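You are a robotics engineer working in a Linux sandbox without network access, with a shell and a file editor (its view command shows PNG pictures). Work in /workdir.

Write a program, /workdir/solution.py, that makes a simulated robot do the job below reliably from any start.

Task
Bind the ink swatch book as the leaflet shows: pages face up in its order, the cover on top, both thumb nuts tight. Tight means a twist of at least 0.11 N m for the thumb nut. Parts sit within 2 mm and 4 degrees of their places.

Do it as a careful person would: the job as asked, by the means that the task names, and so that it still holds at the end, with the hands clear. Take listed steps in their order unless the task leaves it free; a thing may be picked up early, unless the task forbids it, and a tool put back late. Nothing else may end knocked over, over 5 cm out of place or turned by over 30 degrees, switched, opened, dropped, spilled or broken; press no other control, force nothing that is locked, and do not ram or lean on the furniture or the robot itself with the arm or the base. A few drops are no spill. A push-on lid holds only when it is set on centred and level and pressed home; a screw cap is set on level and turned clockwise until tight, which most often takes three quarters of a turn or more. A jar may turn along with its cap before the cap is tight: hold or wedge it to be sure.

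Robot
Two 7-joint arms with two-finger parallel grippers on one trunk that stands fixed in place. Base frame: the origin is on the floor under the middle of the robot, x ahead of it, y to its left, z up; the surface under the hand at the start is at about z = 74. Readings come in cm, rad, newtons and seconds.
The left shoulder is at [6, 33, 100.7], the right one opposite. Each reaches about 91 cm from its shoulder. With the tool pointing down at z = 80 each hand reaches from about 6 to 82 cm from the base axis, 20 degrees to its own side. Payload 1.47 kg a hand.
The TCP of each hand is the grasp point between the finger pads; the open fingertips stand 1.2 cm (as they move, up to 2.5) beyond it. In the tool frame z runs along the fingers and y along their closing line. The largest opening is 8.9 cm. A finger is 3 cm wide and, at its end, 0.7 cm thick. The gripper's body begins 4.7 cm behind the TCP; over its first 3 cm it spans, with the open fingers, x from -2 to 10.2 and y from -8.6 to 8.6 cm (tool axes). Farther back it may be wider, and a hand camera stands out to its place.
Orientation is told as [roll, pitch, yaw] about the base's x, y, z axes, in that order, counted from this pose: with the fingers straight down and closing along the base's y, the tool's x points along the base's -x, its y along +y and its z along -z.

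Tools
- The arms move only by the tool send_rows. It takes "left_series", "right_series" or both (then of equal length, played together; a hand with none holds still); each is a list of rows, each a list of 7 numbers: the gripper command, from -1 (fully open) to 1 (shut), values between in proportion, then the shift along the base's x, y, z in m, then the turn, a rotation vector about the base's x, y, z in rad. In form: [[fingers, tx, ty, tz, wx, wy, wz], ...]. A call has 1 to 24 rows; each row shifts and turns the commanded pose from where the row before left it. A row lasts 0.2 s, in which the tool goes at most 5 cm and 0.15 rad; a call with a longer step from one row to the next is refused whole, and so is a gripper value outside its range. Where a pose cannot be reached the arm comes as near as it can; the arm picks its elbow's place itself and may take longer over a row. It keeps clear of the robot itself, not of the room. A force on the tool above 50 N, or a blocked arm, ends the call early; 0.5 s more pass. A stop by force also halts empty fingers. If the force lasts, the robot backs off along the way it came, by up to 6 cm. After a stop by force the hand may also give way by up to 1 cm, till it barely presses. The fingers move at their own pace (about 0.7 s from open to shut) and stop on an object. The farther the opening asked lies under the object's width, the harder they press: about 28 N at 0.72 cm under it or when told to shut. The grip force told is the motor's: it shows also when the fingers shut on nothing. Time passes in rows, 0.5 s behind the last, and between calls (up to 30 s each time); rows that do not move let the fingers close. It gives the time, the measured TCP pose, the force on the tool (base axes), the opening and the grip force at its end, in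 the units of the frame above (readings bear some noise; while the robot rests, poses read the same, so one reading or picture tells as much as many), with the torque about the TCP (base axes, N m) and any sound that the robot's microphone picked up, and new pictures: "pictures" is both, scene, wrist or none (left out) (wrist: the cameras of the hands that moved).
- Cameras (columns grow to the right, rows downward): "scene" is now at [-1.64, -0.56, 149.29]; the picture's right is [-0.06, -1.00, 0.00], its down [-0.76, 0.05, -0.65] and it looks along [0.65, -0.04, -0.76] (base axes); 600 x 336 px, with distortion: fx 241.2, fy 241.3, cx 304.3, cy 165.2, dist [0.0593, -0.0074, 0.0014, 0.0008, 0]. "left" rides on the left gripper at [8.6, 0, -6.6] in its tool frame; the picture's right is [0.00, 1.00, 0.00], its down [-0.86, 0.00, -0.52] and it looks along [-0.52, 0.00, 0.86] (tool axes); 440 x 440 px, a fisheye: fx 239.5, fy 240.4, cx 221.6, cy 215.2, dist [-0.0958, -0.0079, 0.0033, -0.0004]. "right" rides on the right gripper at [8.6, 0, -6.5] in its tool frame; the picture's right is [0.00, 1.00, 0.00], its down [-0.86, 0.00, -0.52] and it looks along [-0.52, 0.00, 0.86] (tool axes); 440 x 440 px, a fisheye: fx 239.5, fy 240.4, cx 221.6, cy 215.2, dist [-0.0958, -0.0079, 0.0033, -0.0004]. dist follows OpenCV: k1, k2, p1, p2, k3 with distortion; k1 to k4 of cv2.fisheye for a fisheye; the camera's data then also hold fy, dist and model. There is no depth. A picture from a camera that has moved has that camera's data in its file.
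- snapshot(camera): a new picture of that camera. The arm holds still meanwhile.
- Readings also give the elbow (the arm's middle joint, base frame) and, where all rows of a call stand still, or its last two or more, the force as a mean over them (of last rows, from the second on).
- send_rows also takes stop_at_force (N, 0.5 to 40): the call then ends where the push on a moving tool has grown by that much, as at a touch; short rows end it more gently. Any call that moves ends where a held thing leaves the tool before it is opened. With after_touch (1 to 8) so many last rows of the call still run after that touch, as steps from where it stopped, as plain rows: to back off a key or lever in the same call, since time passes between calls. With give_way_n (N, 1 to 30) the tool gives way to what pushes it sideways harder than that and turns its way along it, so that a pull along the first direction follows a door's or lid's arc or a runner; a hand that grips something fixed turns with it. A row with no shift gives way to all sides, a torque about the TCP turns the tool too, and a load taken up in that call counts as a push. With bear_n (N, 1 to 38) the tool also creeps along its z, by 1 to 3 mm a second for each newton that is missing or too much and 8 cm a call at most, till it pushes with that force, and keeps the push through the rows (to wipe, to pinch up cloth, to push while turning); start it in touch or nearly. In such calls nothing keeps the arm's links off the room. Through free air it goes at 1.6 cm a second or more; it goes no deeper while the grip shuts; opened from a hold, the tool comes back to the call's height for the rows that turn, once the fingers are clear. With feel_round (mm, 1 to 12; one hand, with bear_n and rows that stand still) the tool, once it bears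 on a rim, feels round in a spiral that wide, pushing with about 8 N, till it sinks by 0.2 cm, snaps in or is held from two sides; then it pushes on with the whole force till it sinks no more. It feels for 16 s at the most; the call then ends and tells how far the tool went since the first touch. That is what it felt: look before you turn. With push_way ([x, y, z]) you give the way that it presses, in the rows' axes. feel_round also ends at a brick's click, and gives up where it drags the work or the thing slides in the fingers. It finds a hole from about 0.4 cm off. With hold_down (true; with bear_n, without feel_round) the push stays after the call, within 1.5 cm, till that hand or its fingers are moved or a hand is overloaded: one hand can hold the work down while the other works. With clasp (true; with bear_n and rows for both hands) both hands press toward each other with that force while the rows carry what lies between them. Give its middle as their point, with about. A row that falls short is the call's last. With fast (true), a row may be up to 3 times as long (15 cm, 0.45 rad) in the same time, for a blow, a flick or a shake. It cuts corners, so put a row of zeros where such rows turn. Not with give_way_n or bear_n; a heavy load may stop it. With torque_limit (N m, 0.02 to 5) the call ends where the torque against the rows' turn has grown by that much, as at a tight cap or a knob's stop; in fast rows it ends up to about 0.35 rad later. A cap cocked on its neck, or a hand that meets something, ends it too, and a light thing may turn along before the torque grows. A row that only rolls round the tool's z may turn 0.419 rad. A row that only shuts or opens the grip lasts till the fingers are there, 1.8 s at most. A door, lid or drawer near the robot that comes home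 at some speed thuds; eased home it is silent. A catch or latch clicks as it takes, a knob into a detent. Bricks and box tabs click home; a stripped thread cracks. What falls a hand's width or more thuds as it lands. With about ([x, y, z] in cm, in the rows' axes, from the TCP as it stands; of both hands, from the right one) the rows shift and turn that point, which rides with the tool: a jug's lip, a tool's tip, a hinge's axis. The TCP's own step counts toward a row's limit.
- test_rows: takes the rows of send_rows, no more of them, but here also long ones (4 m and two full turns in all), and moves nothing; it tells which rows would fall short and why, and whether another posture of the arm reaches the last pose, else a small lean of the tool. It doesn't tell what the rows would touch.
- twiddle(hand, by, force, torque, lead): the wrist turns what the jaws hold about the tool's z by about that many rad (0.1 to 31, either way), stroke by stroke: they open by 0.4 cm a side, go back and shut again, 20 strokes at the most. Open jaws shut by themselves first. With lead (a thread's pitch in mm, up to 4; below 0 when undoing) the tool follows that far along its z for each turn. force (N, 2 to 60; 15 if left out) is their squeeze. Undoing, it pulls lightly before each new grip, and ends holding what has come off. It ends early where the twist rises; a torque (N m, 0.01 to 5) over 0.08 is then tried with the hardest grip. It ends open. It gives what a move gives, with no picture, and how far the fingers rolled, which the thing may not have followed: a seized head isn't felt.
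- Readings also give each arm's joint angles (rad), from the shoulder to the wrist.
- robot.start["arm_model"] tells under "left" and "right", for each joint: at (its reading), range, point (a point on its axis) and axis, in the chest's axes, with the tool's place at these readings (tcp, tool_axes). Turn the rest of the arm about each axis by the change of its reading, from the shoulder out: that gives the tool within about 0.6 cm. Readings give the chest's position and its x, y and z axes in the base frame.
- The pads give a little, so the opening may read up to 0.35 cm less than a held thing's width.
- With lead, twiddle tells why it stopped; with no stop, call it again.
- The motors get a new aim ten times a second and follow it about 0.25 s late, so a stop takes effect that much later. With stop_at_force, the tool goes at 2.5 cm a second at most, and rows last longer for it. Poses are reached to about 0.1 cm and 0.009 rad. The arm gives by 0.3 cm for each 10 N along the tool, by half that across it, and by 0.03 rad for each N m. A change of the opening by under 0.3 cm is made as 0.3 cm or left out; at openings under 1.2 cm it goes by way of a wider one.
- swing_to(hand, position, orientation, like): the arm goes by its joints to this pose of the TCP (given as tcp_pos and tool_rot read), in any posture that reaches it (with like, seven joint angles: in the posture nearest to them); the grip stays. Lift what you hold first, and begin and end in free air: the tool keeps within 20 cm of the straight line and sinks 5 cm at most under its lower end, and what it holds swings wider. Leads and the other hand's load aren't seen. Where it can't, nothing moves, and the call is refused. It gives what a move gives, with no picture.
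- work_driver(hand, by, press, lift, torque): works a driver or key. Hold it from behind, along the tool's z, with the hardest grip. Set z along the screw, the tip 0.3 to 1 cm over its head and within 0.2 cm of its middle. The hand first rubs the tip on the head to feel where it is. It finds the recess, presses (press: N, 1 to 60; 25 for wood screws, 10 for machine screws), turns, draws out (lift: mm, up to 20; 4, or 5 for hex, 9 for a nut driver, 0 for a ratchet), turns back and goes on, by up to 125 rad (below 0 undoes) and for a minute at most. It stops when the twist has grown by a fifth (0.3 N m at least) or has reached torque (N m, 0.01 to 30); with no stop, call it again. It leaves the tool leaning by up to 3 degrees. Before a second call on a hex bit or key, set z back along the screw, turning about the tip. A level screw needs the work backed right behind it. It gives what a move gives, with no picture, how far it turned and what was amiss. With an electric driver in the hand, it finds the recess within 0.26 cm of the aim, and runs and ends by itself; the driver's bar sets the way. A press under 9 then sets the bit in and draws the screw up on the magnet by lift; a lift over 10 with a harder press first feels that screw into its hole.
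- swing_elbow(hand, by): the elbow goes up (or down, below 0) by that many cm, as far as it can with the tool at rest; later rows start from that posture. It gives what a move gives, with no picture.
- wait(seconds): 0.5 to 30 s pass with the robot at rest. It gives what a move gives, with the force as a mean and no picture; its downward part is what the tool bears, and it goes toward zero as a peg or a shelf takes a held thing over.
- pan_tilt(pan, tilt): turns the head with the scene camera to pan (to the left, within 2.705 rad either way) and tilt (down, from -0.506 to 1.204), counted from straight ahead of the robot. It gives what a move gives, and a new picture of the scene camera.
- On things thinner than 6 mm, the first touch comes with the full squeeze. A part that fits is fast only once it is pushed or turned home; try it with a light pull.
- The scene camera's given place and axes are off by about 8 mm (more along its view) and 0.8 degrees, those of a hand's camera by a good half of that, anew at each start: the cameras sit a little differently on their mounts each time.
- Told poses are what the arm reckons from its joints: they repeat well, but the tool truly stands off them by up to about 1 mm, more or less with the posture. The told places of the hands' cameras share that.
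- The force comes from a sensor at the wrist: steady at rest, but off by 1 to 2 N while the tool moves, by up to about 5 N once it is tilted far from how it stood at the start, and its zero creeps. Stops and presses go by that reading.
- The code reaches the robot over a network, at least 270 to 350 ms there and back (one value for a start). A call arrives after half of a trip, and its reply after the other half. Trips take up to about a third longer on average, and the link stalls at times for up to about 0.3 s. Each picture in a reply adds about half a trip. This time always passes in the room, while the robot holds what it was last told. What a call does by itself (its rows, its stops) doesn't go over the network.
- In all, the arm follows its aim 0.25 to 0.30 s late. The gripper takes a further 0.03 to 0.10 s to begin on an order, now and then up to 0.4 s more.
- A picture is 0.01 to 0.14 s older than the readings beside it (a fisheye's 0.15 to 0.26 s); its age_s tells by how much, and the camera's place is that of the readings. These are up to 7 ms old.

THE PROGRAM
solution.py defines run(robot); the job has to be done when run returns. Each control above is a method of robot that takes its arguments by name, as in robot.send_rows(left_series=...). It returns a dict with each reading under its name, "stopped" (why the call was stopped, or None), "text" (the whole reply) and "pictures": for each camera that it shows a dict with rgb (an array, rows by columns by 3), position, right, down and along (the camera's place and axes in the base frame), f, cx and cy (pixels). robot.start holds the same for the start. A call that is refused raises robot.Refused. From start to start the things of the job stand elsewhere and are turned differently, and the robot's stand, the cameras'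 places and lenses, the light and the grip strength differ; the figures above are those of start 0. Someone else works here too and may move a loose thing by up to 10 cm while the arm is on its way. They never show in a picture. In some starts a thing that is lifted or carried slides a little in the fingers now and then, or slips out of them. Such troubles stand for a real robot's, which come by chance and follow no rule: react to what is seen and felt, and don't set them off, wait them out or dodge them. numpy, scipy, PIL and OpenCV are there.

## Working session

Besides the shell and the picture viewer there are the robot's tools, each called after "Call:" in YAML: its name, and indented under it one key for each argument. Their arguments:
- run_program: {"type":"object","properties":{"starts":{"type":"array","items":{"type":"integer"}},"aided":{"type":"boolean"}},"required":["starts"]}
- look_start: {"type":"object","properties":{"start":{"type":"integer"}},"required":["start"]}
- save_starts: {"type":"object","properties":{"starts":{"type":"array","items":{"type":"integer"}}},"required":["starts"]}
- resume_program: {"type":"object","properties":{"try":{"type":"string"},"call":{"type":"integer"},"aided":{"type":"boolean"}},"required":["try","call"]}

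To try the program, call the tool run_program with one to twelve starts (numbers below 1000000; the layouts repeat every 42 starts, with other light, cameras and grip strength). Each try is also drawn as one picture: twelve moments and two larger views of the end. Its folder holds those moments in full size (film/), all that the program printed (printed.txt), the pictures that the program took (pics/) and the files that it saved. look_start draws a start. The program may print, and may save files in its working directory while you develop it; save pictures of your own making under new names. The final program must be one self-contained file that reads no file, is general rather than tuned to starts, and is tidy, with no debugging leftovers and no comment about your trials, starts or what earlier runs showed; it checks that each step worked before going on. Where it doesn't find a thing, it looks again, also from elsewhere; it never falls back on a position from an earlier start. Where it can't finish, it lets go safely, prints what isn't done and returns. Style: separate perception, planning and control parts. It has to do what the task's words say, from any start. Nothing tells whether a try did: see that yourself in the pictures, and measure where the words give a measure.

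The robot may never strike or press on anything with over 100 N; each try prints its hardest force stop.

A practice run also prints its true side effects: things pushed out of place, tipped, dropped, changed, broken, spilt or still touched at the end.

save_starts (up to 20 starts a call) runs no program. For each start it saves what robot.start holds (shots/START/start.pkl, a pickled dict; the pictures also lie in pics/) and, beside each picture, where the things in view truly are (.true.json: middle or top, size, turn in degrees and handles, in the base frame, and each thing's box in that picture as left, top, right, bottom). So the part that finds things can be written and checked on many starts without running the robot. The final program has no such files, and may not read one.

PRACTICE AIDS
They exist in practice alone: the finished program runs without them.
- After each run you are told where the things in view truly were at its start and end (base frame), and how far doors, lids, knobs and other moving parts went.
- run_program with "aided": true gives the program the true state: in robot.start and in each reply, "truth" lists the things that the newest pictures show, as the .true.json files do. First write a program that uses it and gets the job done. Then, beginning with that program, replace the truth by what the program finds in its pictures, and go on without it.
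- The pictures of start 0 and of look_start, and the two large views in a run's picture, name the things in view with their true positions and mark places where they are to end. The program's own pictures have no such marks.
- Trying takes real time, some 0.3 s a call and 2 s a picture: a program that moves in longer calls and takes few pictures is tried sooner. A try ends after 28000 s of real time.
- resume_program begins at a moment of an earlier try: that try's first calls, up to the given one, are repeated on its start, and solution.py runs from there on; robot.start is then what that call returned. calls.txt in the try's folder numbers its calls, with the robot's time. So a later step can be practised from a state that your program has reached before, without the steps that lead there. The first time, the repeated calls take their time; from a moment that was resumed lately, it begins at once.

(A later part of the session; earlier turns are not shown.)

Call:
run_program:
  starts: [432,433,434,435,436,437,438,439,440,441,442,443]

```text
start 432: the program ran to its end; ended at 1027 s after 476 calls; force stops 0; side effects: none; picture: runs/043_start432/film.png
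truly, at the start (base frame, cm): green swatch page middle [72.1, -22.5, 75.8], turned -90.0 degrees; gold swatch page middle [56.9, -22.5, 75.8], turned -90.0 degrees; red swatch page middle [72.7, 13.5, 75.8], turned -90.0 degrees; blue swatch page middle [65.0, -22.5, 75.8], turned -90.0 degrees; swatch book cover middle [65.3, 13.5, 75.8], turned -90.0 degrees; thumb nut middle [58.5, -10.1, 75.4], turned 94.0 degrees; thumb nut middle [51.0, -19.6, 74.5], turned 62.0 degrees; binding board middle [66.5, -4.5, 74.8], turned -90.0 degrees; binding plate middle [68.5, -4.5, 76.1], turned -90.0 degrees
truly, at the end (base frame, cm): green swatch page middle [68.5, -4.4, 75.3], turned -90.0 degrees; gold swatch page middle [68.9, -4.4, 75.5], turned -90.0 degrees; red swatch page middle [69.1, -4.4, 75.8], turned -90.0 degrees; blue swatch page middle [69.4, -4.4, 76.0], turned -90.0 degrees; swatch book cover middle [69.7, -4.4, 76.3], turned -91.0 degrees; thumb nut middle [70.0, 0.2, 76.9], turned 52.0 degrees; thumb nut middle [70.0, -9.0, 76.9], turned -50.0 degrees
The left nut is tightened to 0.21 N m.
The right nut is tightened to 0.20 N m.

start 433: the program ran to its end; ended at 868 s after 440 calls; force stops 0; side effects: none; picture: runs/043_start433/film.png
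truly, at the start (base frame, cm): green swatch page middle [72.1, -27.5, 75.8], turned -90.0 degrees; gold swatch page middle [56.9, -27.5, 75.8], turned -90.0 degrees; red swatch page middle [72.7, 8.5, 75.8], turned -90.0 degrees; blue swatch page middle [65.0, -27.5, 75.8], turned -90.0 degrees; swatch book cover middle [65.3, 8.5, 75.8], turned -90.0 degrees; thumb nut middle [59.6, 5.3, 75.4], turned -142.0 degrees; thumb nut middle [61.3, 19.0, 74.5], turned -22.0 degrees
truly, at the end (base frame, cm): green swatch page middle [68.5, -9.6, 75.3], turned -90.0 degrees; gold swatch page middle [68.8, -9.6, 75.5], turned -91.0 degrees; red swatch page middle [69.1, -9.6, 75.8], turned -91.0 degrees; blue swatch page middle [69.4, -9.6, 76.0], turned -91.0 degrees; swatch book cover middle [69.8, -9.6, 76.2], turned -90.0 degrees; thumb nut middle [69.9, -14.2, 76.9], turned 78.0 degrees; thumb nut middle [70.0, -5.0, 76.9], turned 44.0 degrees; binding board middle [66.5, -9.5, 74.8], turned -90.0 degrees; binding plate middle [68.4, -9.6, 76.1], turned -91.0 degrees
A step failed, as a part has slipped from the fingers.
A step failed, as the fingers missed.
The left nut is tightened to 0.20 N m.
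A step failed, as a nut is not where it was seen.
The right nut is tightened to 0.21 N m.

start 434: the program ran to its end; ended at 795 s after 405 calls; force stops 0; side effects: none; picture: runs/043_start434/film.png
truly, at the start (base frame, cm): green swatch page middle [67.1, -17.5, 75.8], turned -90.0 degrees; gold swatch page middle [51.9, -17.5, 75.8], turned -90.0 degrees; red swatch page middle [67.7, 18.5, 75.8], turned -90.0 degrees; blue swatch page middle [60.0, -17.5, 75.8], turned -90.0 degrees; swatch book cover middle [60.3, 18.5, 75.8], turned -90.0 degrees; thumb nut middle [50.9, 7.3, 75.4], turned -22.0 degrees; thumb nut middle [76.5, 23.6, 75.0], turned 92.0 degrees; binding board middle [61.5, 0.5, 74.8], turned -90.0 degrees; binding plate middle [63.4, 0.5, 76.1], turned -90.0 degrees
truly, at the end (base frame, cm): green swatch page middle [63.5, 0.5, 75.3], turned -91.0 degrees; gold swatch page middle [63.9, 0.4, 75.5], turned -91.0 degrees; red swatch page middle [64.1, 0.4, 75.8], turned -91.0 degrees; blue swatch page middle [64.4, 0.4, 76.0], turned -91.0 degrees; swatch book cover middle [64.8, 0.5, 76.2], turned -90.0 degrees; thumb nut middle [64.9, -4.1, 76.9], turned -70.0 degrees; thumb nut middle [65.0, 5.1, 76.9], turned 106.0 degrees
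A step failed, as a part has slipped from the fingers.
The left nut is tightened to 0.21 N m.
The right nut is tightened to 0.23 N m.

start 435: the program ran to its end; ended at 784 s after 400 calls; force stops 0; side effects: none; picture: runs/043_start435/film.png
truly, at the start (base frame, cm): green swatch page middle [67.1, -12.5, 75.8], turned -90.0 degrees; gold swatch page middle [51.9, -12.5, 75.8], turned -90.0 degrees; red swatch page middle [67.7, 23.5, 75.8], turned -90.0 degrees; blue swatch page middle [60.0, -12.5, 75.8], turned -90.0 degrees; swatch book cover middle [60.3, 23.5, 75.8], turned -90.0 degrees; thumb nut middle [50.1, 29.5, 75.4], turned 100.0 degrees; thumb nut middle [53.0, 4.5, 75.4], turned -23.0 degrees; binding board middle [61.5, 5.5, 74.8], turned -90.0 degrees; binding plate middle [63.5, 5.5, 76.1], turned -90.0 degrees
truly, at the end (base frame, cm): green swatch page middle [63.6, 5.6, 75.3], turned -90.0 degrees; gold swatch page middle [63.9, 5.6, 75.5], turned -90.0 degrees; red swatch page middle [64.2, 5.6, 75.8], turned -91.0 degrees; blue swatch page middle [64.5, 5.6, 76.0], turned -91.0 degrees; swatch book cover middle [64.8, 5.6, 76.3], turned -91.0 degrees; thumb nut middle [65.0, 10.1, 76.9], turned 42.0 degrees; thumb nut middle [65.0, 0.9, 76.9], turned -76.0 degrees; binding board middle [61.5, 5.5, 74.8], turned -90.0 degrees; binding plate middle [63.5, 5.5, 76.1], turned -90.0 degrees
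The left nut is tightened to 0.19 N m.
The right nut is tightened to 0.17 N m.

start 436: the program ran to its end; ended at 838 s after 436 calls; force stops 0; side effects: none; picture: runs/043_start436/film.png
truly, at the start (base frame, cm): green swatch page middle [67.1, -22.5, 75.8], turned -90.0 degrees; gold swatch page middle [51.9, -22.5, 75.8], turned -90.0 degrees; red swatch page middle [67.7, 13.5, 75.8], turned -90.0 degrees; blue swatch page middle [60.0, -22.5, 75.8], turned -90.0 degrees; swatch book cover middle [60.3, 13.5, 75.8], turned -90.0 degrees; thumb nut middle [50.0, -12.6, 75.4], turned -88.0 degrees; thumb nut middle [72.2, 23.7, 74.5], turned 170.0 degrees; binding board middle [61.5, -4.5, 74.8], turned -90.0 degrees; binding plate middle [63.5, -4.5, 76.1], turned -90.0 degrees
truly, at the end (base frame, cm): green swatch page middle [63.6, -4.5, 75.3], turned -91.0 degrees; gold swatch page middle [63.9, -4.5, 75.5], turned -91.0 degrees; red swatch page middle [64.2, -4.5, 75.8], turned -91.0 degrees; blue swatch page middle [64.5, -4.5, 76.0], turned -91.0 degrees; swatch book cover middle [64.8, -4.5, 76.3], turned -91.0 degrees; thumb nut middle [65.0, -9.1, 76.9], turned -137.0 degrees; thumb nut middle [65.1, 0.1, 76.9], turned 83.0 degrees; binding board middle [61.5, -4.5, 74.8], turned -90.0 degrees
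A step failed, as a part has slipped from the fingers.
The left nut is tightened to 0.19 N m.
The right nut is tightened to 0.19 N m.

start 437: the program ran to its end; ended at 723 s after 377 calls; force stops 0; side effects: none; picture: runs/043_start437/film.png
truly, at the start (base frame, cm): green swatch page middle [72.1, -17.5, 75.8], turned -90.0 degrees; gold swatch page middle [56.9, -17.5, 75.8], turned -90.0 degrees; red swatch page middle [72.7, 18.5, 75.8], turned -90.0 degrees; blue swatch page middle [65.0, -17.5, 75.8], turned -90.0 degrees; swatch book cover middle [65.3, 18.5, 75.8], turned -90.0 degrees; thumb nut middle [56.1, 19.3, 75.4], turned -91.0 degrees; thumb nut middle [57.2, -4.6, 75.4], turned 89.0 degrees; binding board middle [66.5, 0.5, 74.8], turned -90.0 degrees; binding plate middle [68.4, 0.5, 76.1], turned -90.0 degrees
truly, at the end (base frame, cm): green swatch page middle [68.6, 0.5, 75.3], turned -91.0 degrees; gold swatch page middle [68.9, 0.5, 75.5], turned -90.0 degrees; red swatch page middle [69.2, 0.5, 75.8], turned -90.0 degrees; blue swatch page middle [69.5, 0.5, 76.0], turned -90.0 degrees; swatch book cover middle [69.8, 0.5, 76.2], turned -90.0 degrees; thumb nut middle [70.0, 5.1, 76.9], turned -155.0 degrees; thumb nut middle [70.0, -4.1, 76.9], turned 27.0 degrees
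The left nut is tightened to 0.20 N m.
The right nut is tightened to 0.22 N m.

start 438: the program ran to its end; ended at 742 s after 401 calls; force stops 0; side effects: none; picture: runs/043_start438/film.png
truly, at the start (base frame, cm): green swatch page middle [67.1, -22.5, 75.8], turned -90.0 degrees; gold swatch page middle [51.9, -22.5, 75.8], turned -90.0 degrees; red swatch page middle [67.7, 13.5, 75.8], turned -90.0 degrees; blue swatch page middle [60.0, -22.5, 75.8], turned -90.0 degrees; swatch book cover middle [60.3, 13.5, 75.8], turned -90.0 degrees; thumb nut middle [57.9, -2.8, 75.4], turned -43.0 degrees; thumb nut middle [47.9, 15.0, 75.4], turned -99.0 degrees; binding board middle [61.5, -4.5, 74.8], turned -90.0 degrees; binding plate middle [63.5, -4.5, 76.1], turned -90.0 degrees
truly, at the end (base frame, cm): green swatch page middle [63.5, -4.4, 75.3], turned -91.0 degrees; gold swatch page middle [63.9, -4.4, 75.5], turned -91.0 degrees; red swatch page middle [64.1, -4.5, 75.8], turned -91.0 degrees; blue swatch page middle [64.4, -4.4, 76.0], turned -91.0 degrees; swatch book cover middle [64.7, -4.5, 76.3], turned -91.0 degrees; thumb nut middle [65.0, -9.1, 76.9], turned -85.0 degrees; thumb nut middle [65.0, 0.1, 76.9], turned -148.0 degrees; binding board middle [61.5, -4.5, 74.8], turned -90.0 degrees; binding plate middle [63.5, -4.4, 76.1], turned -91.0 degrees
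The left nut is tightened to 0.17 N m.
The right nut is tightened to 0.19 N m.

start 439: the program ran to its end; ended at 791 s after 391 calls; force stops 0; side effects: none; picture: runs/043_start439/film.png
truly, at the start (base frame, cm): green swatch page middle [67.1, -17.5, 75.8], turned -90.0 degrees; gold swatch page middle [51.9, -17.5, 75.8], turned -90.0 degrees; red swatch page middle [67.7, 18.5, 75.8], turned -90.0 degrees; blue swatch page middle [60.0, -17.5, 75.8], turned -90.0 degrees; swatch book cover middle [60.3, 18.5, 75.8], turned -90.0 degrees; thumb nut middle [55.7, 6.0, 75.4], turned -60.0 degrees; thumb nut middle [45.9, 7.7, 74.5], turned -98.0 degrees; binding board middle [61.5, 0.5, 74.8], turned -90.0 degrees; binding plate middle [63.5, 0.5, 76.1], turned -90.0 degrees
truly, at the end (base frame, cm): green swatch page middle [63.6, 0.6, 75.3], turned -91.0 degrees; gold swatch page middle [63.9, 0.5, 75.5], turned -91.0 degrees; red swatch page middle [64.2, 0.5, 75.8], turned -91.0 degrees; blue swatch page middle [64.4, 0.5, 76.0], turned -91.0 degrees; swatch book cover middle [64.7, 0.5, 76.3], turned -91.0 degrees; thumb nut middle [64.9, -4.1, 76.9], turned -119.0 degrees; thumb nut middle [65.0, 5.1, 76.9], turned -102.0 degrees
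The left nut is tightened to 0.21 N m.
The right nut is tightened to 0.21 N m.

start 440: the program ran to its end; ended at 868 s after 448 calls; force stops 0; side effects: none; picture: runs/043_start440/film.png
truly, at the start (base frame, cm): green swatch page middle [67.1, -17.5, 75.8], turned -90.0 degrees; gold swatch page middle [51.9, -17.5, 75.8], turned -90.0 degrees; red swatch page middle [67.7, 18.5, 75.8], turned -90.0 degrees; blue swatch page middle [60.0, -17.5, 75.8], turned -90.0 degrees; swatch book cover middle [60.3, 18.5, 75.8], turned -90.0 degrees; thumb nut middle [50.1, -0.5, 75.4], turned 8.0 degrees; thumb nut middle [51.6, 10.5, 75.4], turned -30.0 degrees; binding board middle [61.5, 0.5, 74.8], turned -90.0 degrees; binding plate middle [63.4, 0.5, 76.1], turned -90.0 degrees
truly, at the end (base frame, cm): green swatch page middle [63.6, 0.5, 75.3], turned -90.0 degrees; gold swatch page middle [63.9, 0.5, 75.5], turned -90.0 degrees; red swatch page middle [64.2, 0.5, 75.8], turned -90.0 degrees; blue swatch page middle [64.5, 0.6, 76.0], turned -90.0 degrees; swatch book cover middle [64.8, 0.5, 76.2], turned -90.0 degrees; thumb nut middle [65.0, -4.1, 76.9], turned -32.0 degrees; thumb nut middle [65.0, 5.1, 76.9], turned -80.0 degrees
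A step failed, as a part has slipped from the fingers.
The left nut is tightened to 0.20 N m.
A step failed, as a part has slipped from the fingers.
The right nut is tightened to 0.18 N m.

start 441: the program ran to its end; ended at 724 s after 354 calls; force stops 0; side effects: none; picture: runs/043_start441/film.png
truly, at the start (base frame, cm): green swatch page middle [67.1, -7.5, 75.8], turned -90.0 degrees; gold swatch page middle [51.9, -7.5, 75.8], turned -90.0 degrees; red swatch page middle [67.7, 28.5, 75.8], turned -90.0 degrees; blue swatch page middle [60.0, -7.5, 75.8], turned -90.0 degrees; swatch book cover middle [60.3, 28.5, 75.8], turned -90.0 degrees; thumb nut middle [54.6, 30.8, 75.4], turned 124.0 degrees; thumb nut middle [54.0, 11.5, 75.4], turned 85.0 degrees; binding board middle [61.5, 10.5, 74.8], turned -90.0 degrees; binding plate middle [63.5, 10.5, 76.1], turned -90.0 degrees
truly, at the end (base frame, cm): green swatch page middle [63.6, 10.5, 75.3], turned -90.0 degrees; gold swatch page middle [63.9, 10.5, 75.5], turned -90.0 degrees; red swatch page middle [64.3, 10.5, 75.8], turned -90.0 degrees; blue swatch page middle [64.6, 10.5, 76.0], turned -90.0 degrees; swatch book cover middle [64.8, 10.5, 76.2], turned -90.0 degrees; thumb nut middle [65.1, 15.1, 76.9], turned 51.0 degrees; thumb nut middle [65.0, 5.9, 76.9], turned 31.0 degrees; binding board middle [61.5, 10.5, 74.8], turned -90.0 degrees; binding plate middle [63.5, 10.5, 76.1], turned -90.0 degrees
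The left nut is tightened to 0.21 N m.
The right nut is tightened to 0.22 N m.

start 442: the program ran to its end; ended at 756 s after 408 calls; force stops 0; side effects: none; picture: runs/043_start442/film.png
truly, at the start (base frame, cm): green swatch page middle [67.1, -17.5, 75.8], turned -90.0 degrees; gold swatch page middle [51.9, -17.5, 75.8], turned -90.0 degrees; red swatch page middle [67.7, 18.5, 75.8], turned -90.0 degrees; blue swatch page middle [60.0, -17.5, 75.8], turned -90.0 degrees; swatch book cover middle [60.3, 18.5, 75.8], turned -90.0 degrees; thumb nut middle [74.0, 24.8, 75.4], turned -23.0 degrees; thumb nut middle [56.4, -3.8, 75.4], turned -87.0 degrees; binding board middle [61.5, 0.5, 74.8], turned -90.0 degrees; binding plate middle [63.4, 0.5, 76.1], turned -90.0 degrees
truly, at the end (base frame, cm): green swatch page middle [63.6, 0.6, 75.3], turned -91.0 degrees; gold swatch page middle [63.9, 0.6, 75.5], turned -91.0 degrees; red swatch page middle [64.2, 0.5, 75.8], turned -91.0 degrees; blue swatch page middle [64.4, 0.5, 76.0], turned -91.0 degrees; swatch book cover middle [64.7, 0.5, 76.2], turned -91.0 degrees; thumb nut middle [65.0, 5.1, 76.9], turned -95.0 degrees; thumb nut middle [65.0, -4.1, 76.9], turned -141.0 degrees
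The left nut is tightened to 0.19 N m.
The right nut is tightened to 0.20 N m.

start 443: the program ran to its end; ended at 963 s after 467 calls; force stops 0; side effects: none; picture: runs/043_start443/film.png
truly, at the start (base frame, cm): green swatch page middle [72.1, -22.5, 75.8], turned -90.0 degrees; gold swatch page middle [56.9, -22.5, 75.8], turned -90.0 degrees; red swatch page middle [72.7, 13.5, 75.8], turned -90.0 degrees; blue swatch page middle [65.0, -22.5, 75.8], turned -90.0 degrees; swatch book cover middle [65.3, 13.5, 75.8], turned -90.0 degrees; thumb nut middle [55.9, -4.1, 75.4], turned -148.0 degrees; thumb nut middle [59.9, -10.5, 75.4], turned -8.0 degrees; binding board middle [66.5, -4.5, 74.8], turned -90.0 degrees; binding plate middle [68.5, -4.5, 76.1], turned -90.0 degrees
truly, at the end (base frame, cm): green swatch page middle [68.6, -4.4, 75.3], turned -90.0 degrees; gold swatch page middle [68.9, -4.4, 75.5], turned -90.0 degrees; red swatch page middle [69.2, -4.4, 75.8], turned -90.0 degrees; blue swatch page middle [69.5, -4.4, 76.0], turned -90.0 degrees; swatch book cover middle [69.8, -4.4, 76.3], turned -90.0 degrees; thumb nut middle [70.1, 0.1, 76.9], turned -115.0 degrees; thumb nut middle [70.0, -9.1, 76.9], turned -65.0 degrees
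A step failed, as a part has slipped from the fingers.
A step failed, as a nut is not where it was seen.
The left nut is tightened to 0.22 N m.
The right nut is tightened to 0.21 N m.
```

Call:
run_program:
  starts: [444,445,446,447,448,449,450,451,452,453,454,455]

```text
start 444: the program ran to its end; ended at 724 s after 364 calls; force stops 0; side effects: none; picture: runs/044_start444/film.png
truly, at the start (base frame, cm): green swatch page middle [67.1, -22.5, 75.8], turned -90.0 degrees; gold swatch page middle [51.9, -22.5, 75.8], turned -90.0 degrees; red swatch page middle [67.7, 13.5, 75.8], turned -90.0 degrees; blue swatch page middle [60.0, -22.5, 75.8], turned -90.0 degrees; swatch book cover middle [60.3, 13.5, 75.8], turned -90.0 degrees; thumb nut middle [51.3, 3.7, 75.4], turned -24.0 degrees; thumb nut middle [47.6, 10.7, 75.4], turned 73.0 degrees; binding board middle [61.5, -4.5, 74.8], turned -90.0 degrees; binding plate middle [63.5, -4.5, 76.1], turned -90.0 degrees
truly, at the end (base frame, cm): green swatch page middle [63.6, -4.4, 75.3], turned -90.0 degrees; gold swatch page middle [63.9, -4.5, 75.5], turned -90.0 degrees; red swatch page middle [64.1, -4.5, 75.8], turned -90.0 degrees; blue swatch page middle [64.4, -4.4, 76.0], turned -91.0 degrees; swatch book cover middle [64.7, -4.5, 76.2], turned -91.0 degrees; thumb nut middle [65.0, -9.1, 76.9], turned -98.0 degrees; thumb nut middle [65.0, 0.1, 76.9], turned 17.0 degrees; binding board middle [61.5, -4.5, 74.8], turned -90.0 degrees
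The left nut is tightened to 0.21 N m.
The right nut is tightened to 0.22 N m.

start 445: the program ran to its end; ended at 938 s after 455 calls; force stops 0; side effects: none; picture: runs/044_start445/film.png
truly, at the start (base frame, cm): green swatch page middle [72.1, -22.5, 75.8], turned -90.0 degrees; gold swatch page middle [56.9, -22.5, 75.8], turned -90.0 degrees; red swatch page middle [72.7, 13.5, 75.8], turned -90.0 degrees; blue swatch page middle [65.0, -22.5, 75.8], turned -90.0 degrees; swatch book cover middle [65.3, 13.5, 75.8], turned -90.0 degrees; thumb nut middle [55.4, -9.4, 75.4], turned -121.0 degrees; thumb nut middle [64.1, 24.4, 74.5], turned 102.0 degrees; binding board middle [66.5, -4.5, 74.8], turned -90.0 degrees; binding plate middle [68.5, -4.5, 76.1], turned -90.0 degrees
truly, at the end (base frame, cm): green swatch page middle [68.5, -4.4, 75.3], turned -90.0 degrees; gold swatch page middle [68.8, -4.4, 75.5], turned -90.0 degrees; red swatch page middle [69.1, -4.4, 75.8], turned -90.0 degrees; blue swatch page middle [69.4, -4.4, 76.0], turned -90.0 degrees; swatch book cover middle [69.7, -4.4, 76.2], turned -90.0 degrees; thumb nut middle [69.9, -9.1, 76.9], turned -175.0 degrees; thumb nut middle [70.0, 0.1, 76.9], turned 22.0 degrees
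The left nut is tightened to 0.22 N m.
The right nut is tightened to 0.21 N m.

start 446: the program ran to its end; ended at 791 s after 420 calls; force stops 0; side effects: none; picture: runs/044_start446/film.png
truly, at the start (base frame, cm): green swatch page middle [67.1, -17.5, 75.8], turned -90.0 degrees; gold swatch page middle [51.9, -17.5, 75.8], turned -90.0 degrees; red swatch page middle [67.7, 18.5, 75.8], turned -90.0 degrees; blue swatch page middle [60.0, -17.5, 75.8], turned -90.0 degrees; swatch book cover middle [60.3, 18.5, 75.8], turned -90.0 degrees; thumb nut middle [72.8, 25.8, 75.4], turned 56.0 degrees; thumb nut middle [45.0, 18.9, 74.5], turned -135.0 degrees
truly, at the end (base frame, cm): green swatch page middle [63.6, 0.4, 75.3], turned -90.0 degrees; gold swatch page middle [63.9, 0.4, 75.5], turned -90.0 degrees; red swatch page middle [64.2, 0.4, 75.8], turned -90.0 degrees; blue swatch page middle [64.5, 0.4, 76.0], turned -90.0 degrees; swatch book cover middle [64.8, 0.4, 76.3], turned -90.0 degrees; thumb nut middle [65.0, 5.1, 76.9], turned -14.0 degrees; thumb nut middle [64.9, -4.1, 76.9], turned -42.0 degrees
The left nut is tightened to 0.19 N m.
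The right nut is tightened to 0.20 N m.

start 447: the program ran to its end; ended at 942 s after 443 calls; force stops 0; side effects: none; picture: runs/044_start447/film.png
truly, at the start (base frame, cm): green swatch page middle [72.1, -22.5, 75.8], turned -90.0 degrees; gold swatch page middle [56.9, -22.5, 75.8], turned -90.0 degrees; red swatch page middle [72.7, 13.5, 75.8], turned -90.0 degrees; blue swatch page middle [65.0, -22.5, 75.8], turned -90.0 degrees; swatch book cover middle [65.3, 13.5, 75.8], turned -90.0 degrees; thumb nut middle [55.8, -0.8, 75.4], turned -113.0 degrees; thumb nut middle [53.7, 13.4, 75.4], turned -59.0 degrees; binding board middle [66.5, -4.5, 74.8], turned -90.0 degrees; binding plate middle [68.5, -4.5, 76.1], turned -90.0 degrees
truly, at the end (base frame, cm): green swatch page middle [68.6, -4.4, 75.3], turned -90.0 degrees; gold swatch page middle [68.9, -4.4, 75.5], turned -90.0 degrees; red swatch page middle [69.2, -4.4, 75.8], turned -90.0 degrees; blue swatch page middle [69.5, -4.4, 76.0], turned -90.0 degrees; swatch book cover middle [69.8, -4.3, 76.2], turned -90.0 degrees; thumb nut middle [70.0, -9.0, 76.9], turned 175.0 degrees; thumb nut middle [70.0, 0.2, 76.9], turned -60.0 degrees
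The left nut is tightened to 0.21 N m.
The right nut is tightened to 0.26 N m.

start 448: the program ran to its end; ended at 754 s after 376 calls; force stops 0; side effects: none; picture: runs/044_start448/film.png
truly, at the start (base frame, cm): green swatch page middle [67.1, -17.5, 75.8], turned -90.0 degrees; gold swatch page middle [51.9, -17.5, 75.8], turned -90.0 degrees; red swatch page middle [67.7, 18.5, 75.8], turned -90.0 degrees; blue swatch page middle [60.0, -17.5, 75.8], turned -90.0 degrees; swatch book cover middle [60.3, 18.5, 75.8], turned -90.0 degrees; thumb nut middle [53.8, -5.0, 75.4], turned 22.0 degrees; thumb nut middle [49.2, 19.3, 75.4], turned -133.0 degrees; binding board middle [61.5, 0.5, 74.8], turned -90.0 degrees; binding plate middle [63.4, 0.5, 76.1], turned -90.0 degrees
truly, at the end (base frame, cm): green swatch page middle [63.6, 0.6, 75.3], turned -90.0 degrees; gold swatch page middle [63.9, 0.6, 75.5], turned -90.0 degrees; red swatch page middle [64.2, 0.6, 75.8], turned -90.0 degrees; blue swatch page middle [64.5, 0.6, 76.0], turned -90.0 degrees; swatch book cover middle [64.8, 0.6, 76.2], turned -90.0 degrees; thumb nut middle [65.0, -4.0, 76.9], turned 29.0 degrees; thumb nut middle [65.0, 5.2, 76.9], turned 161.0 degrees
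The left nut is tightened to 0.21 N m.
The right nut is tightened to 0.21 N m.

start 449: the program ran to its end; ended at 793 s after 378 calls; force stops 0; side effects: none; picture: runs/044_start449/film.png
truly, at the start (base frame, cm): green swatch page middle [67.1, -7.5, 75.8], turned -90.0 degrees; gold swatch page middle [51.9, -7.5, 75.8], turned -90.0 degrees; red swatch page middle [67.7, 28.5, 75.8], turned -90.0 degrees; blue swatch page middle [60.0, -7.5, 75.8], turned -90.0 degrees; swatch book cover middle [60.3, 28.5, 75.8], turned -90.0 degrees; thumb nut middle [46.4, 7.8, 75.0], turned 92.0 degrees; thumb nut middle [57.2, 9.9, 75.4], turned 102.0 degrees
truly, at the end (base frame, cm): green swatch page middle [63.6, 10.5, 75.3], turned -90.0 degrees; gold swatch page middle [63.9, 10.5, 75.5], turned -90.0 degrees; red swatch page middle [64.1, 10.5, 75.8], turned -90.0 degrees; blue swatch page middle [64.5, 10.5, 76.0], turned -90.0 degrees; swatch book cover middle [64.8, 10.6, 76.2], turned -90.0 degrees; thumb nut middle [65.0, 5.9, 76.9], turned 123.0 degrees; thumb nut middle [65.1, 15.1, 76.9], turned 116.0 degrees; binding board middle [61.5, 10.5, 74.8], turned -90.0 degrees; binding plate middle [63.5, 10.5, 76.1], turned -91.0 degrees
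The left nut is tightened to 0.21 N m.
The right nut is tightened to 0.21 N m.

start 450: the program ran to its end; ended at 738 s after 367 calls; force stops 0; side effects: none; picture: runs/044_start450/film.png
truly, at the start (base frame, cm): green swatch page middle [67.1, -7.5, 75.8], turned -90.0 degrees; gold swatch page middle [51.9, -7.5, 75.8], turned -90.0 degrees; red swatch page middle [67.7, 28.5, 75.8], turned -90.0 degrees; blue swatch page middle [60.0, -7.5, 75.8], turned -90.0 degrees; swatch book cover middle [60.3, 28.5, 75.8], turned -90.0 degrees; thumb nut middle [49.8, 34.6, 75.4], turned 77.0 degrees; thumb nut middle [56.9, 3.6, 75.4], turned 86.0 degrees; binding board middle [61.5, 10.5, 74.8], turned -90.0 degrees; binding plate middle [63.5, 10.5, 76.1], turned -90.0 degrees
truly, at the end (base frame, cm): green swatch page middle [63.5, 10.5, 75.3], turned -90.0 degrees; gold swatch page middle [63.8, 10.6, 75.6], turned -90.0 degrees; red swatch page middle [64.1, 10.5, 75.8], turned -90.0 degrees; blue swatch page middle [64.4, 10.6, 76.0], turned -90.0 degrees; swatch book cover middle [64.7, 10.5, 76.3], turned -90.0 degrees; thumb nut middle [64.9, 15.1, 76.9], turned 4.0 degrees; thumb nut middle [64.9, 5.9, 76.9], turned 83.0 degrees; binding board middle [61.4, 10.5, 74.8], turned -90.0 degrees; binding plate middle [63.4, 10.5, 76.1], turned -90.0 degrees
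The left nut is tightened to 0.21 N m.
The right nut is tightened to 0.21 N m.

start 451: the program ran to its end; ended at 785 s after 400 calls; force stops 0; side effects: none; picture: runs/044_start451/film.png
truly, at the start (base frame, cm): green swatch page middle [72.1, -17.5, 75.8], turned -90.0 degrees; gold swatch page middle [56.9, -17.5, 75.8], turned -90.0 degrees; red swatch page middle [72.7, 18.5, 75.8], turned -90.0 degrees; blue swatch page middle [65.0, -17.5, 75.8], turned -90.0 degrees; swatch book cover middle [65.3, 18.5, 75.8], turned -90.0 degrees; thumb nut middle [58.0, -1.6, 75.4], turned 134.0 degrees; thumb nut middle [54.7, 17.1, 75.4], turned 99.0 degrees; binding board middle [66.5, 0.5, 74.8], turned -90.0 degrees; binding plate middle [68.5, 0.5, 76.1], turned -90.0 degrees
truly, at the end (base frame, cm): green swatch page middle [68.6, 0.5, 75.3], turned -91.0 degrees; gold swatch page middle [68.8, 0.5, 75.5], turned -91.0 degrees; red swatch page middle [69.2, 0.4, 75.8], turned -90.0 degrees; blue swatch page middle [69.5, 0.6, 76.0], turned -91.0 degrees; swatch book cover middle [69.7, 0.5, 76.2], turned -91.0 degrees; thumb nut middle [70.0, -4.1, 76.9], turned 68.0 degrees; thumb nut middle [70.0, 5.1, 76.9], turned 36.0 degrees
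The left nut is tightened to 0.19 N m.
The right nut is tightened to 0.20 N m.

start 452: the program ran to its end; ended at 1011 s after 478 calls; force stops 0; side effects: none; picture: runs/044_start452/film.png
truly, at the start (base frame, cm): green swatch page middle [72.1, -12.5, 75.8], turned -90.0 degrees; gold swatch page middle [56.9, -12.5, 75.8], turned -90.0 degrees; red swatch page middle [72.7, 23.5, 75.8], turned -90.0 degrees; blue swatch page middle [65.0, -12.5, 75.8], turned -90.0 degrees; swatch book cover middle [65.3, 23.5, 75.8], turned -90.0 degrees; thumb nut middle [53.8, 18.6, 75.4], turned -172.0 degrees; thumb nut middle [50.5, 9.5, 74.5], turned 128.0 degrees; binding board middle [66.5, 5.5, 74.8], turned -90.0 degrees
truly, at the end (base frame, cm): green swatch page middle [68.6, 5.5, 75.3], turned -91.0 degrees; gold swatch page middle [68.9, 5.5, 75.5], turned -91.0 degrees; red swatch page middle [69.2, 5.4, 75.8], turned -91.0 degrees; blue swatch page middle [69.5, 5.4, 76.0], turned -91.0 degrees; swatch book cover middle [69.8, 5.4, 76.2], turned -91.0 degrees; thumb nut middle [70.1, 10.0, 76.9], turned 120.0 degrees; thumb nut middle [70.0, 0.8, 76.9], turned 105.0 degrees
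A step failed, as a part has slipped from the fingers.
The left nut is tightened to 0.21 N m.
A step failed, as a nut is not where it was seen.
The right nut is tightened to 0.22 N m.

start 453: the program ran to its end; ended at 805 s after 400 calls; force stops 0; side effects: none; picture: runs/044_start453/film.png
truly, at the start (base frame, cm): green swatch page middle [67.1, -17.5, 75.8], turned -90.0 degrees; gold swatch page middle [51.9, -17.5, 75.8], turned -90.0 degrees; red swatch page middle [67.7, 18.5, 75.8], turned -90.0 degrees; blue swatch page middle [60.0, -17.5, 75.8], turned -90.0 degrees; swatch book cover middle [60.3, 18.5, 75.8], turned -90.0 degrees; thumb nut middle [58.0, 28.4, 75.0], turned -1.0 degrees; thumb nut middle [46.8, 8.5, 75.0], turned -162.0 degrees; binding board middle [61.5, 0.5, 74.8], turned -90.0 degrees; binding plate middle [63.4, 0.5, 76.1], turned -90.0 degrees
truly, at the end (base frame, cm): green swatch page middle [63.7, 0.5, 75.3], turned -90.0 degrees; gold swatch page middle [64.0, 0.5, 75.5], turned -90.0 degrees; red swatch page middle [64.3, 0.4, 75.8], turned -90.0 degrees; blue swatch page middle [64.5, 0.5, 76.0], turned -90.0 degrees; swatch book cover middle [64.8, 0.4, 76.2], turned -90.0 degrees; thumb nut middle [65.1, 5.1, 76.9], turned -172.0 degrees; thumb nut middle [65.0, -4.1, 76.9], turned -178.0 degrees
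The left nut is tightened to 0.23 N m.
The right nut is tightened to 0.21 N m.

start 454: the program ran to its end; ended at 900 s after 439 calls; force stops 0; side effects: none; picture: runs/044_start454/film.png
truly, at the start (base frame, cm): green swatch page middle [72.1, -22.5, 75.8], turned -90.0 degrees; gold swatch page middle [56.9, -22.5, 75.8], turned -90.0 degrees; red swatch page middle [72.7, 13.5, 75.8], turned -90.0 degrees; blue swatch page middle [65.0, -22.5, 75.8], turned -90.0 degrees; swatch book cover middle [65.3, 13.5, 75.8], turned -90.0 degrees; thumb nut middle [62.1, 2.7, 75.4], turned -9.0 degrees; thumb nut middle [62.8, -6.4, 75.4], turned -117.0 degrees; binding board middle [66.5, -4.5, 74.8], turned -90.0 degrees; binding plate middle [68.5, -4.5, 76.1], turned -90.0 degrees; swatch book leaflet middle [93.4, -6.6, 87.3], turned -89.0 degrees
truly, at the end (base frame, cm): green swatch page middle [68.6, -4.5, 75.3], turned -90.0 degrees; gold swatch page middle [68.8, -4.5, 75.5], turned -90.0 degrees; red swatch page middle [69.2, -4.5, 75.8], turned -90.0 degrees; blue swatch page middle [69.4, -4.5, 76.0], turned -90.0 degrees; swatch book cover middle [69.7, -4.6, 76.2], turned -90.0 degrees; thumb nut middle [70.0, 0.0, 76.9], turned -67.0 degrees; thumb nut middle [69.9, -9.2, 76.9], turned -169.0 degrees
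The left nut is tightened to 0.22 N m.
The right nut is tightened to 0.21 N m.

start 455: the program ran to its end; ended at 732 s after 384 calls; force stops 0; side effects: none; picture: runs/044_start455/film.png
truly, at the start (base frame, cm): green swatch page middle [67.1, -17.5, 75.8], turned -90.0 degrees; gold swatch page middle [51.9, -17.5, 75.8], turned -90.0 degrees; red swatch page middle [67.7, 18.5, 75.8], turned -90.0 degrees; blue swatch page middle [60.0, -17.5, 75.8], turned -90.0 degrees; swatch book cover middle [60.3, 18.5, 75.8], turned -90.0 degrees; thumb nut middle [46.6, -0.3, 74.8], turned 73.0 degrees; thumb nut middle [55.3, 5.7, 75.4], turned 92.0 degrees; binding board middle [61.5, 0.5, 74.8], turned -90.0 degrees; binding plate middle [63.4, 0.5, 76.1], turned -90.0 degrees
truly, at the end (base frame, cm): green swatch page middle [63.6, 0.5, 75.3], turned -91.0 degrees; gold swatch page middle [63.9, 0.5, 75.5], turned -91.0 degrees; red swatch page middle [64.2, 0.5, 75.8], turned -91.0 degrees; blue swatch page middle [64.5, 0.6, 76.0], turned -91.0 degrees; swatch book cover middle [64.8, 0.5, 76.3], turned -91.0 degrees; thumb nut middle [64.9, -4.1, 76.9], turned -65.0 degrees; thumb nut middle [65.0, 5.1, 76.9], turned 43.0 degrees
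The left nut is tightened to 0.21 N m.
The right nut is tightened to 0.21 N m.
```

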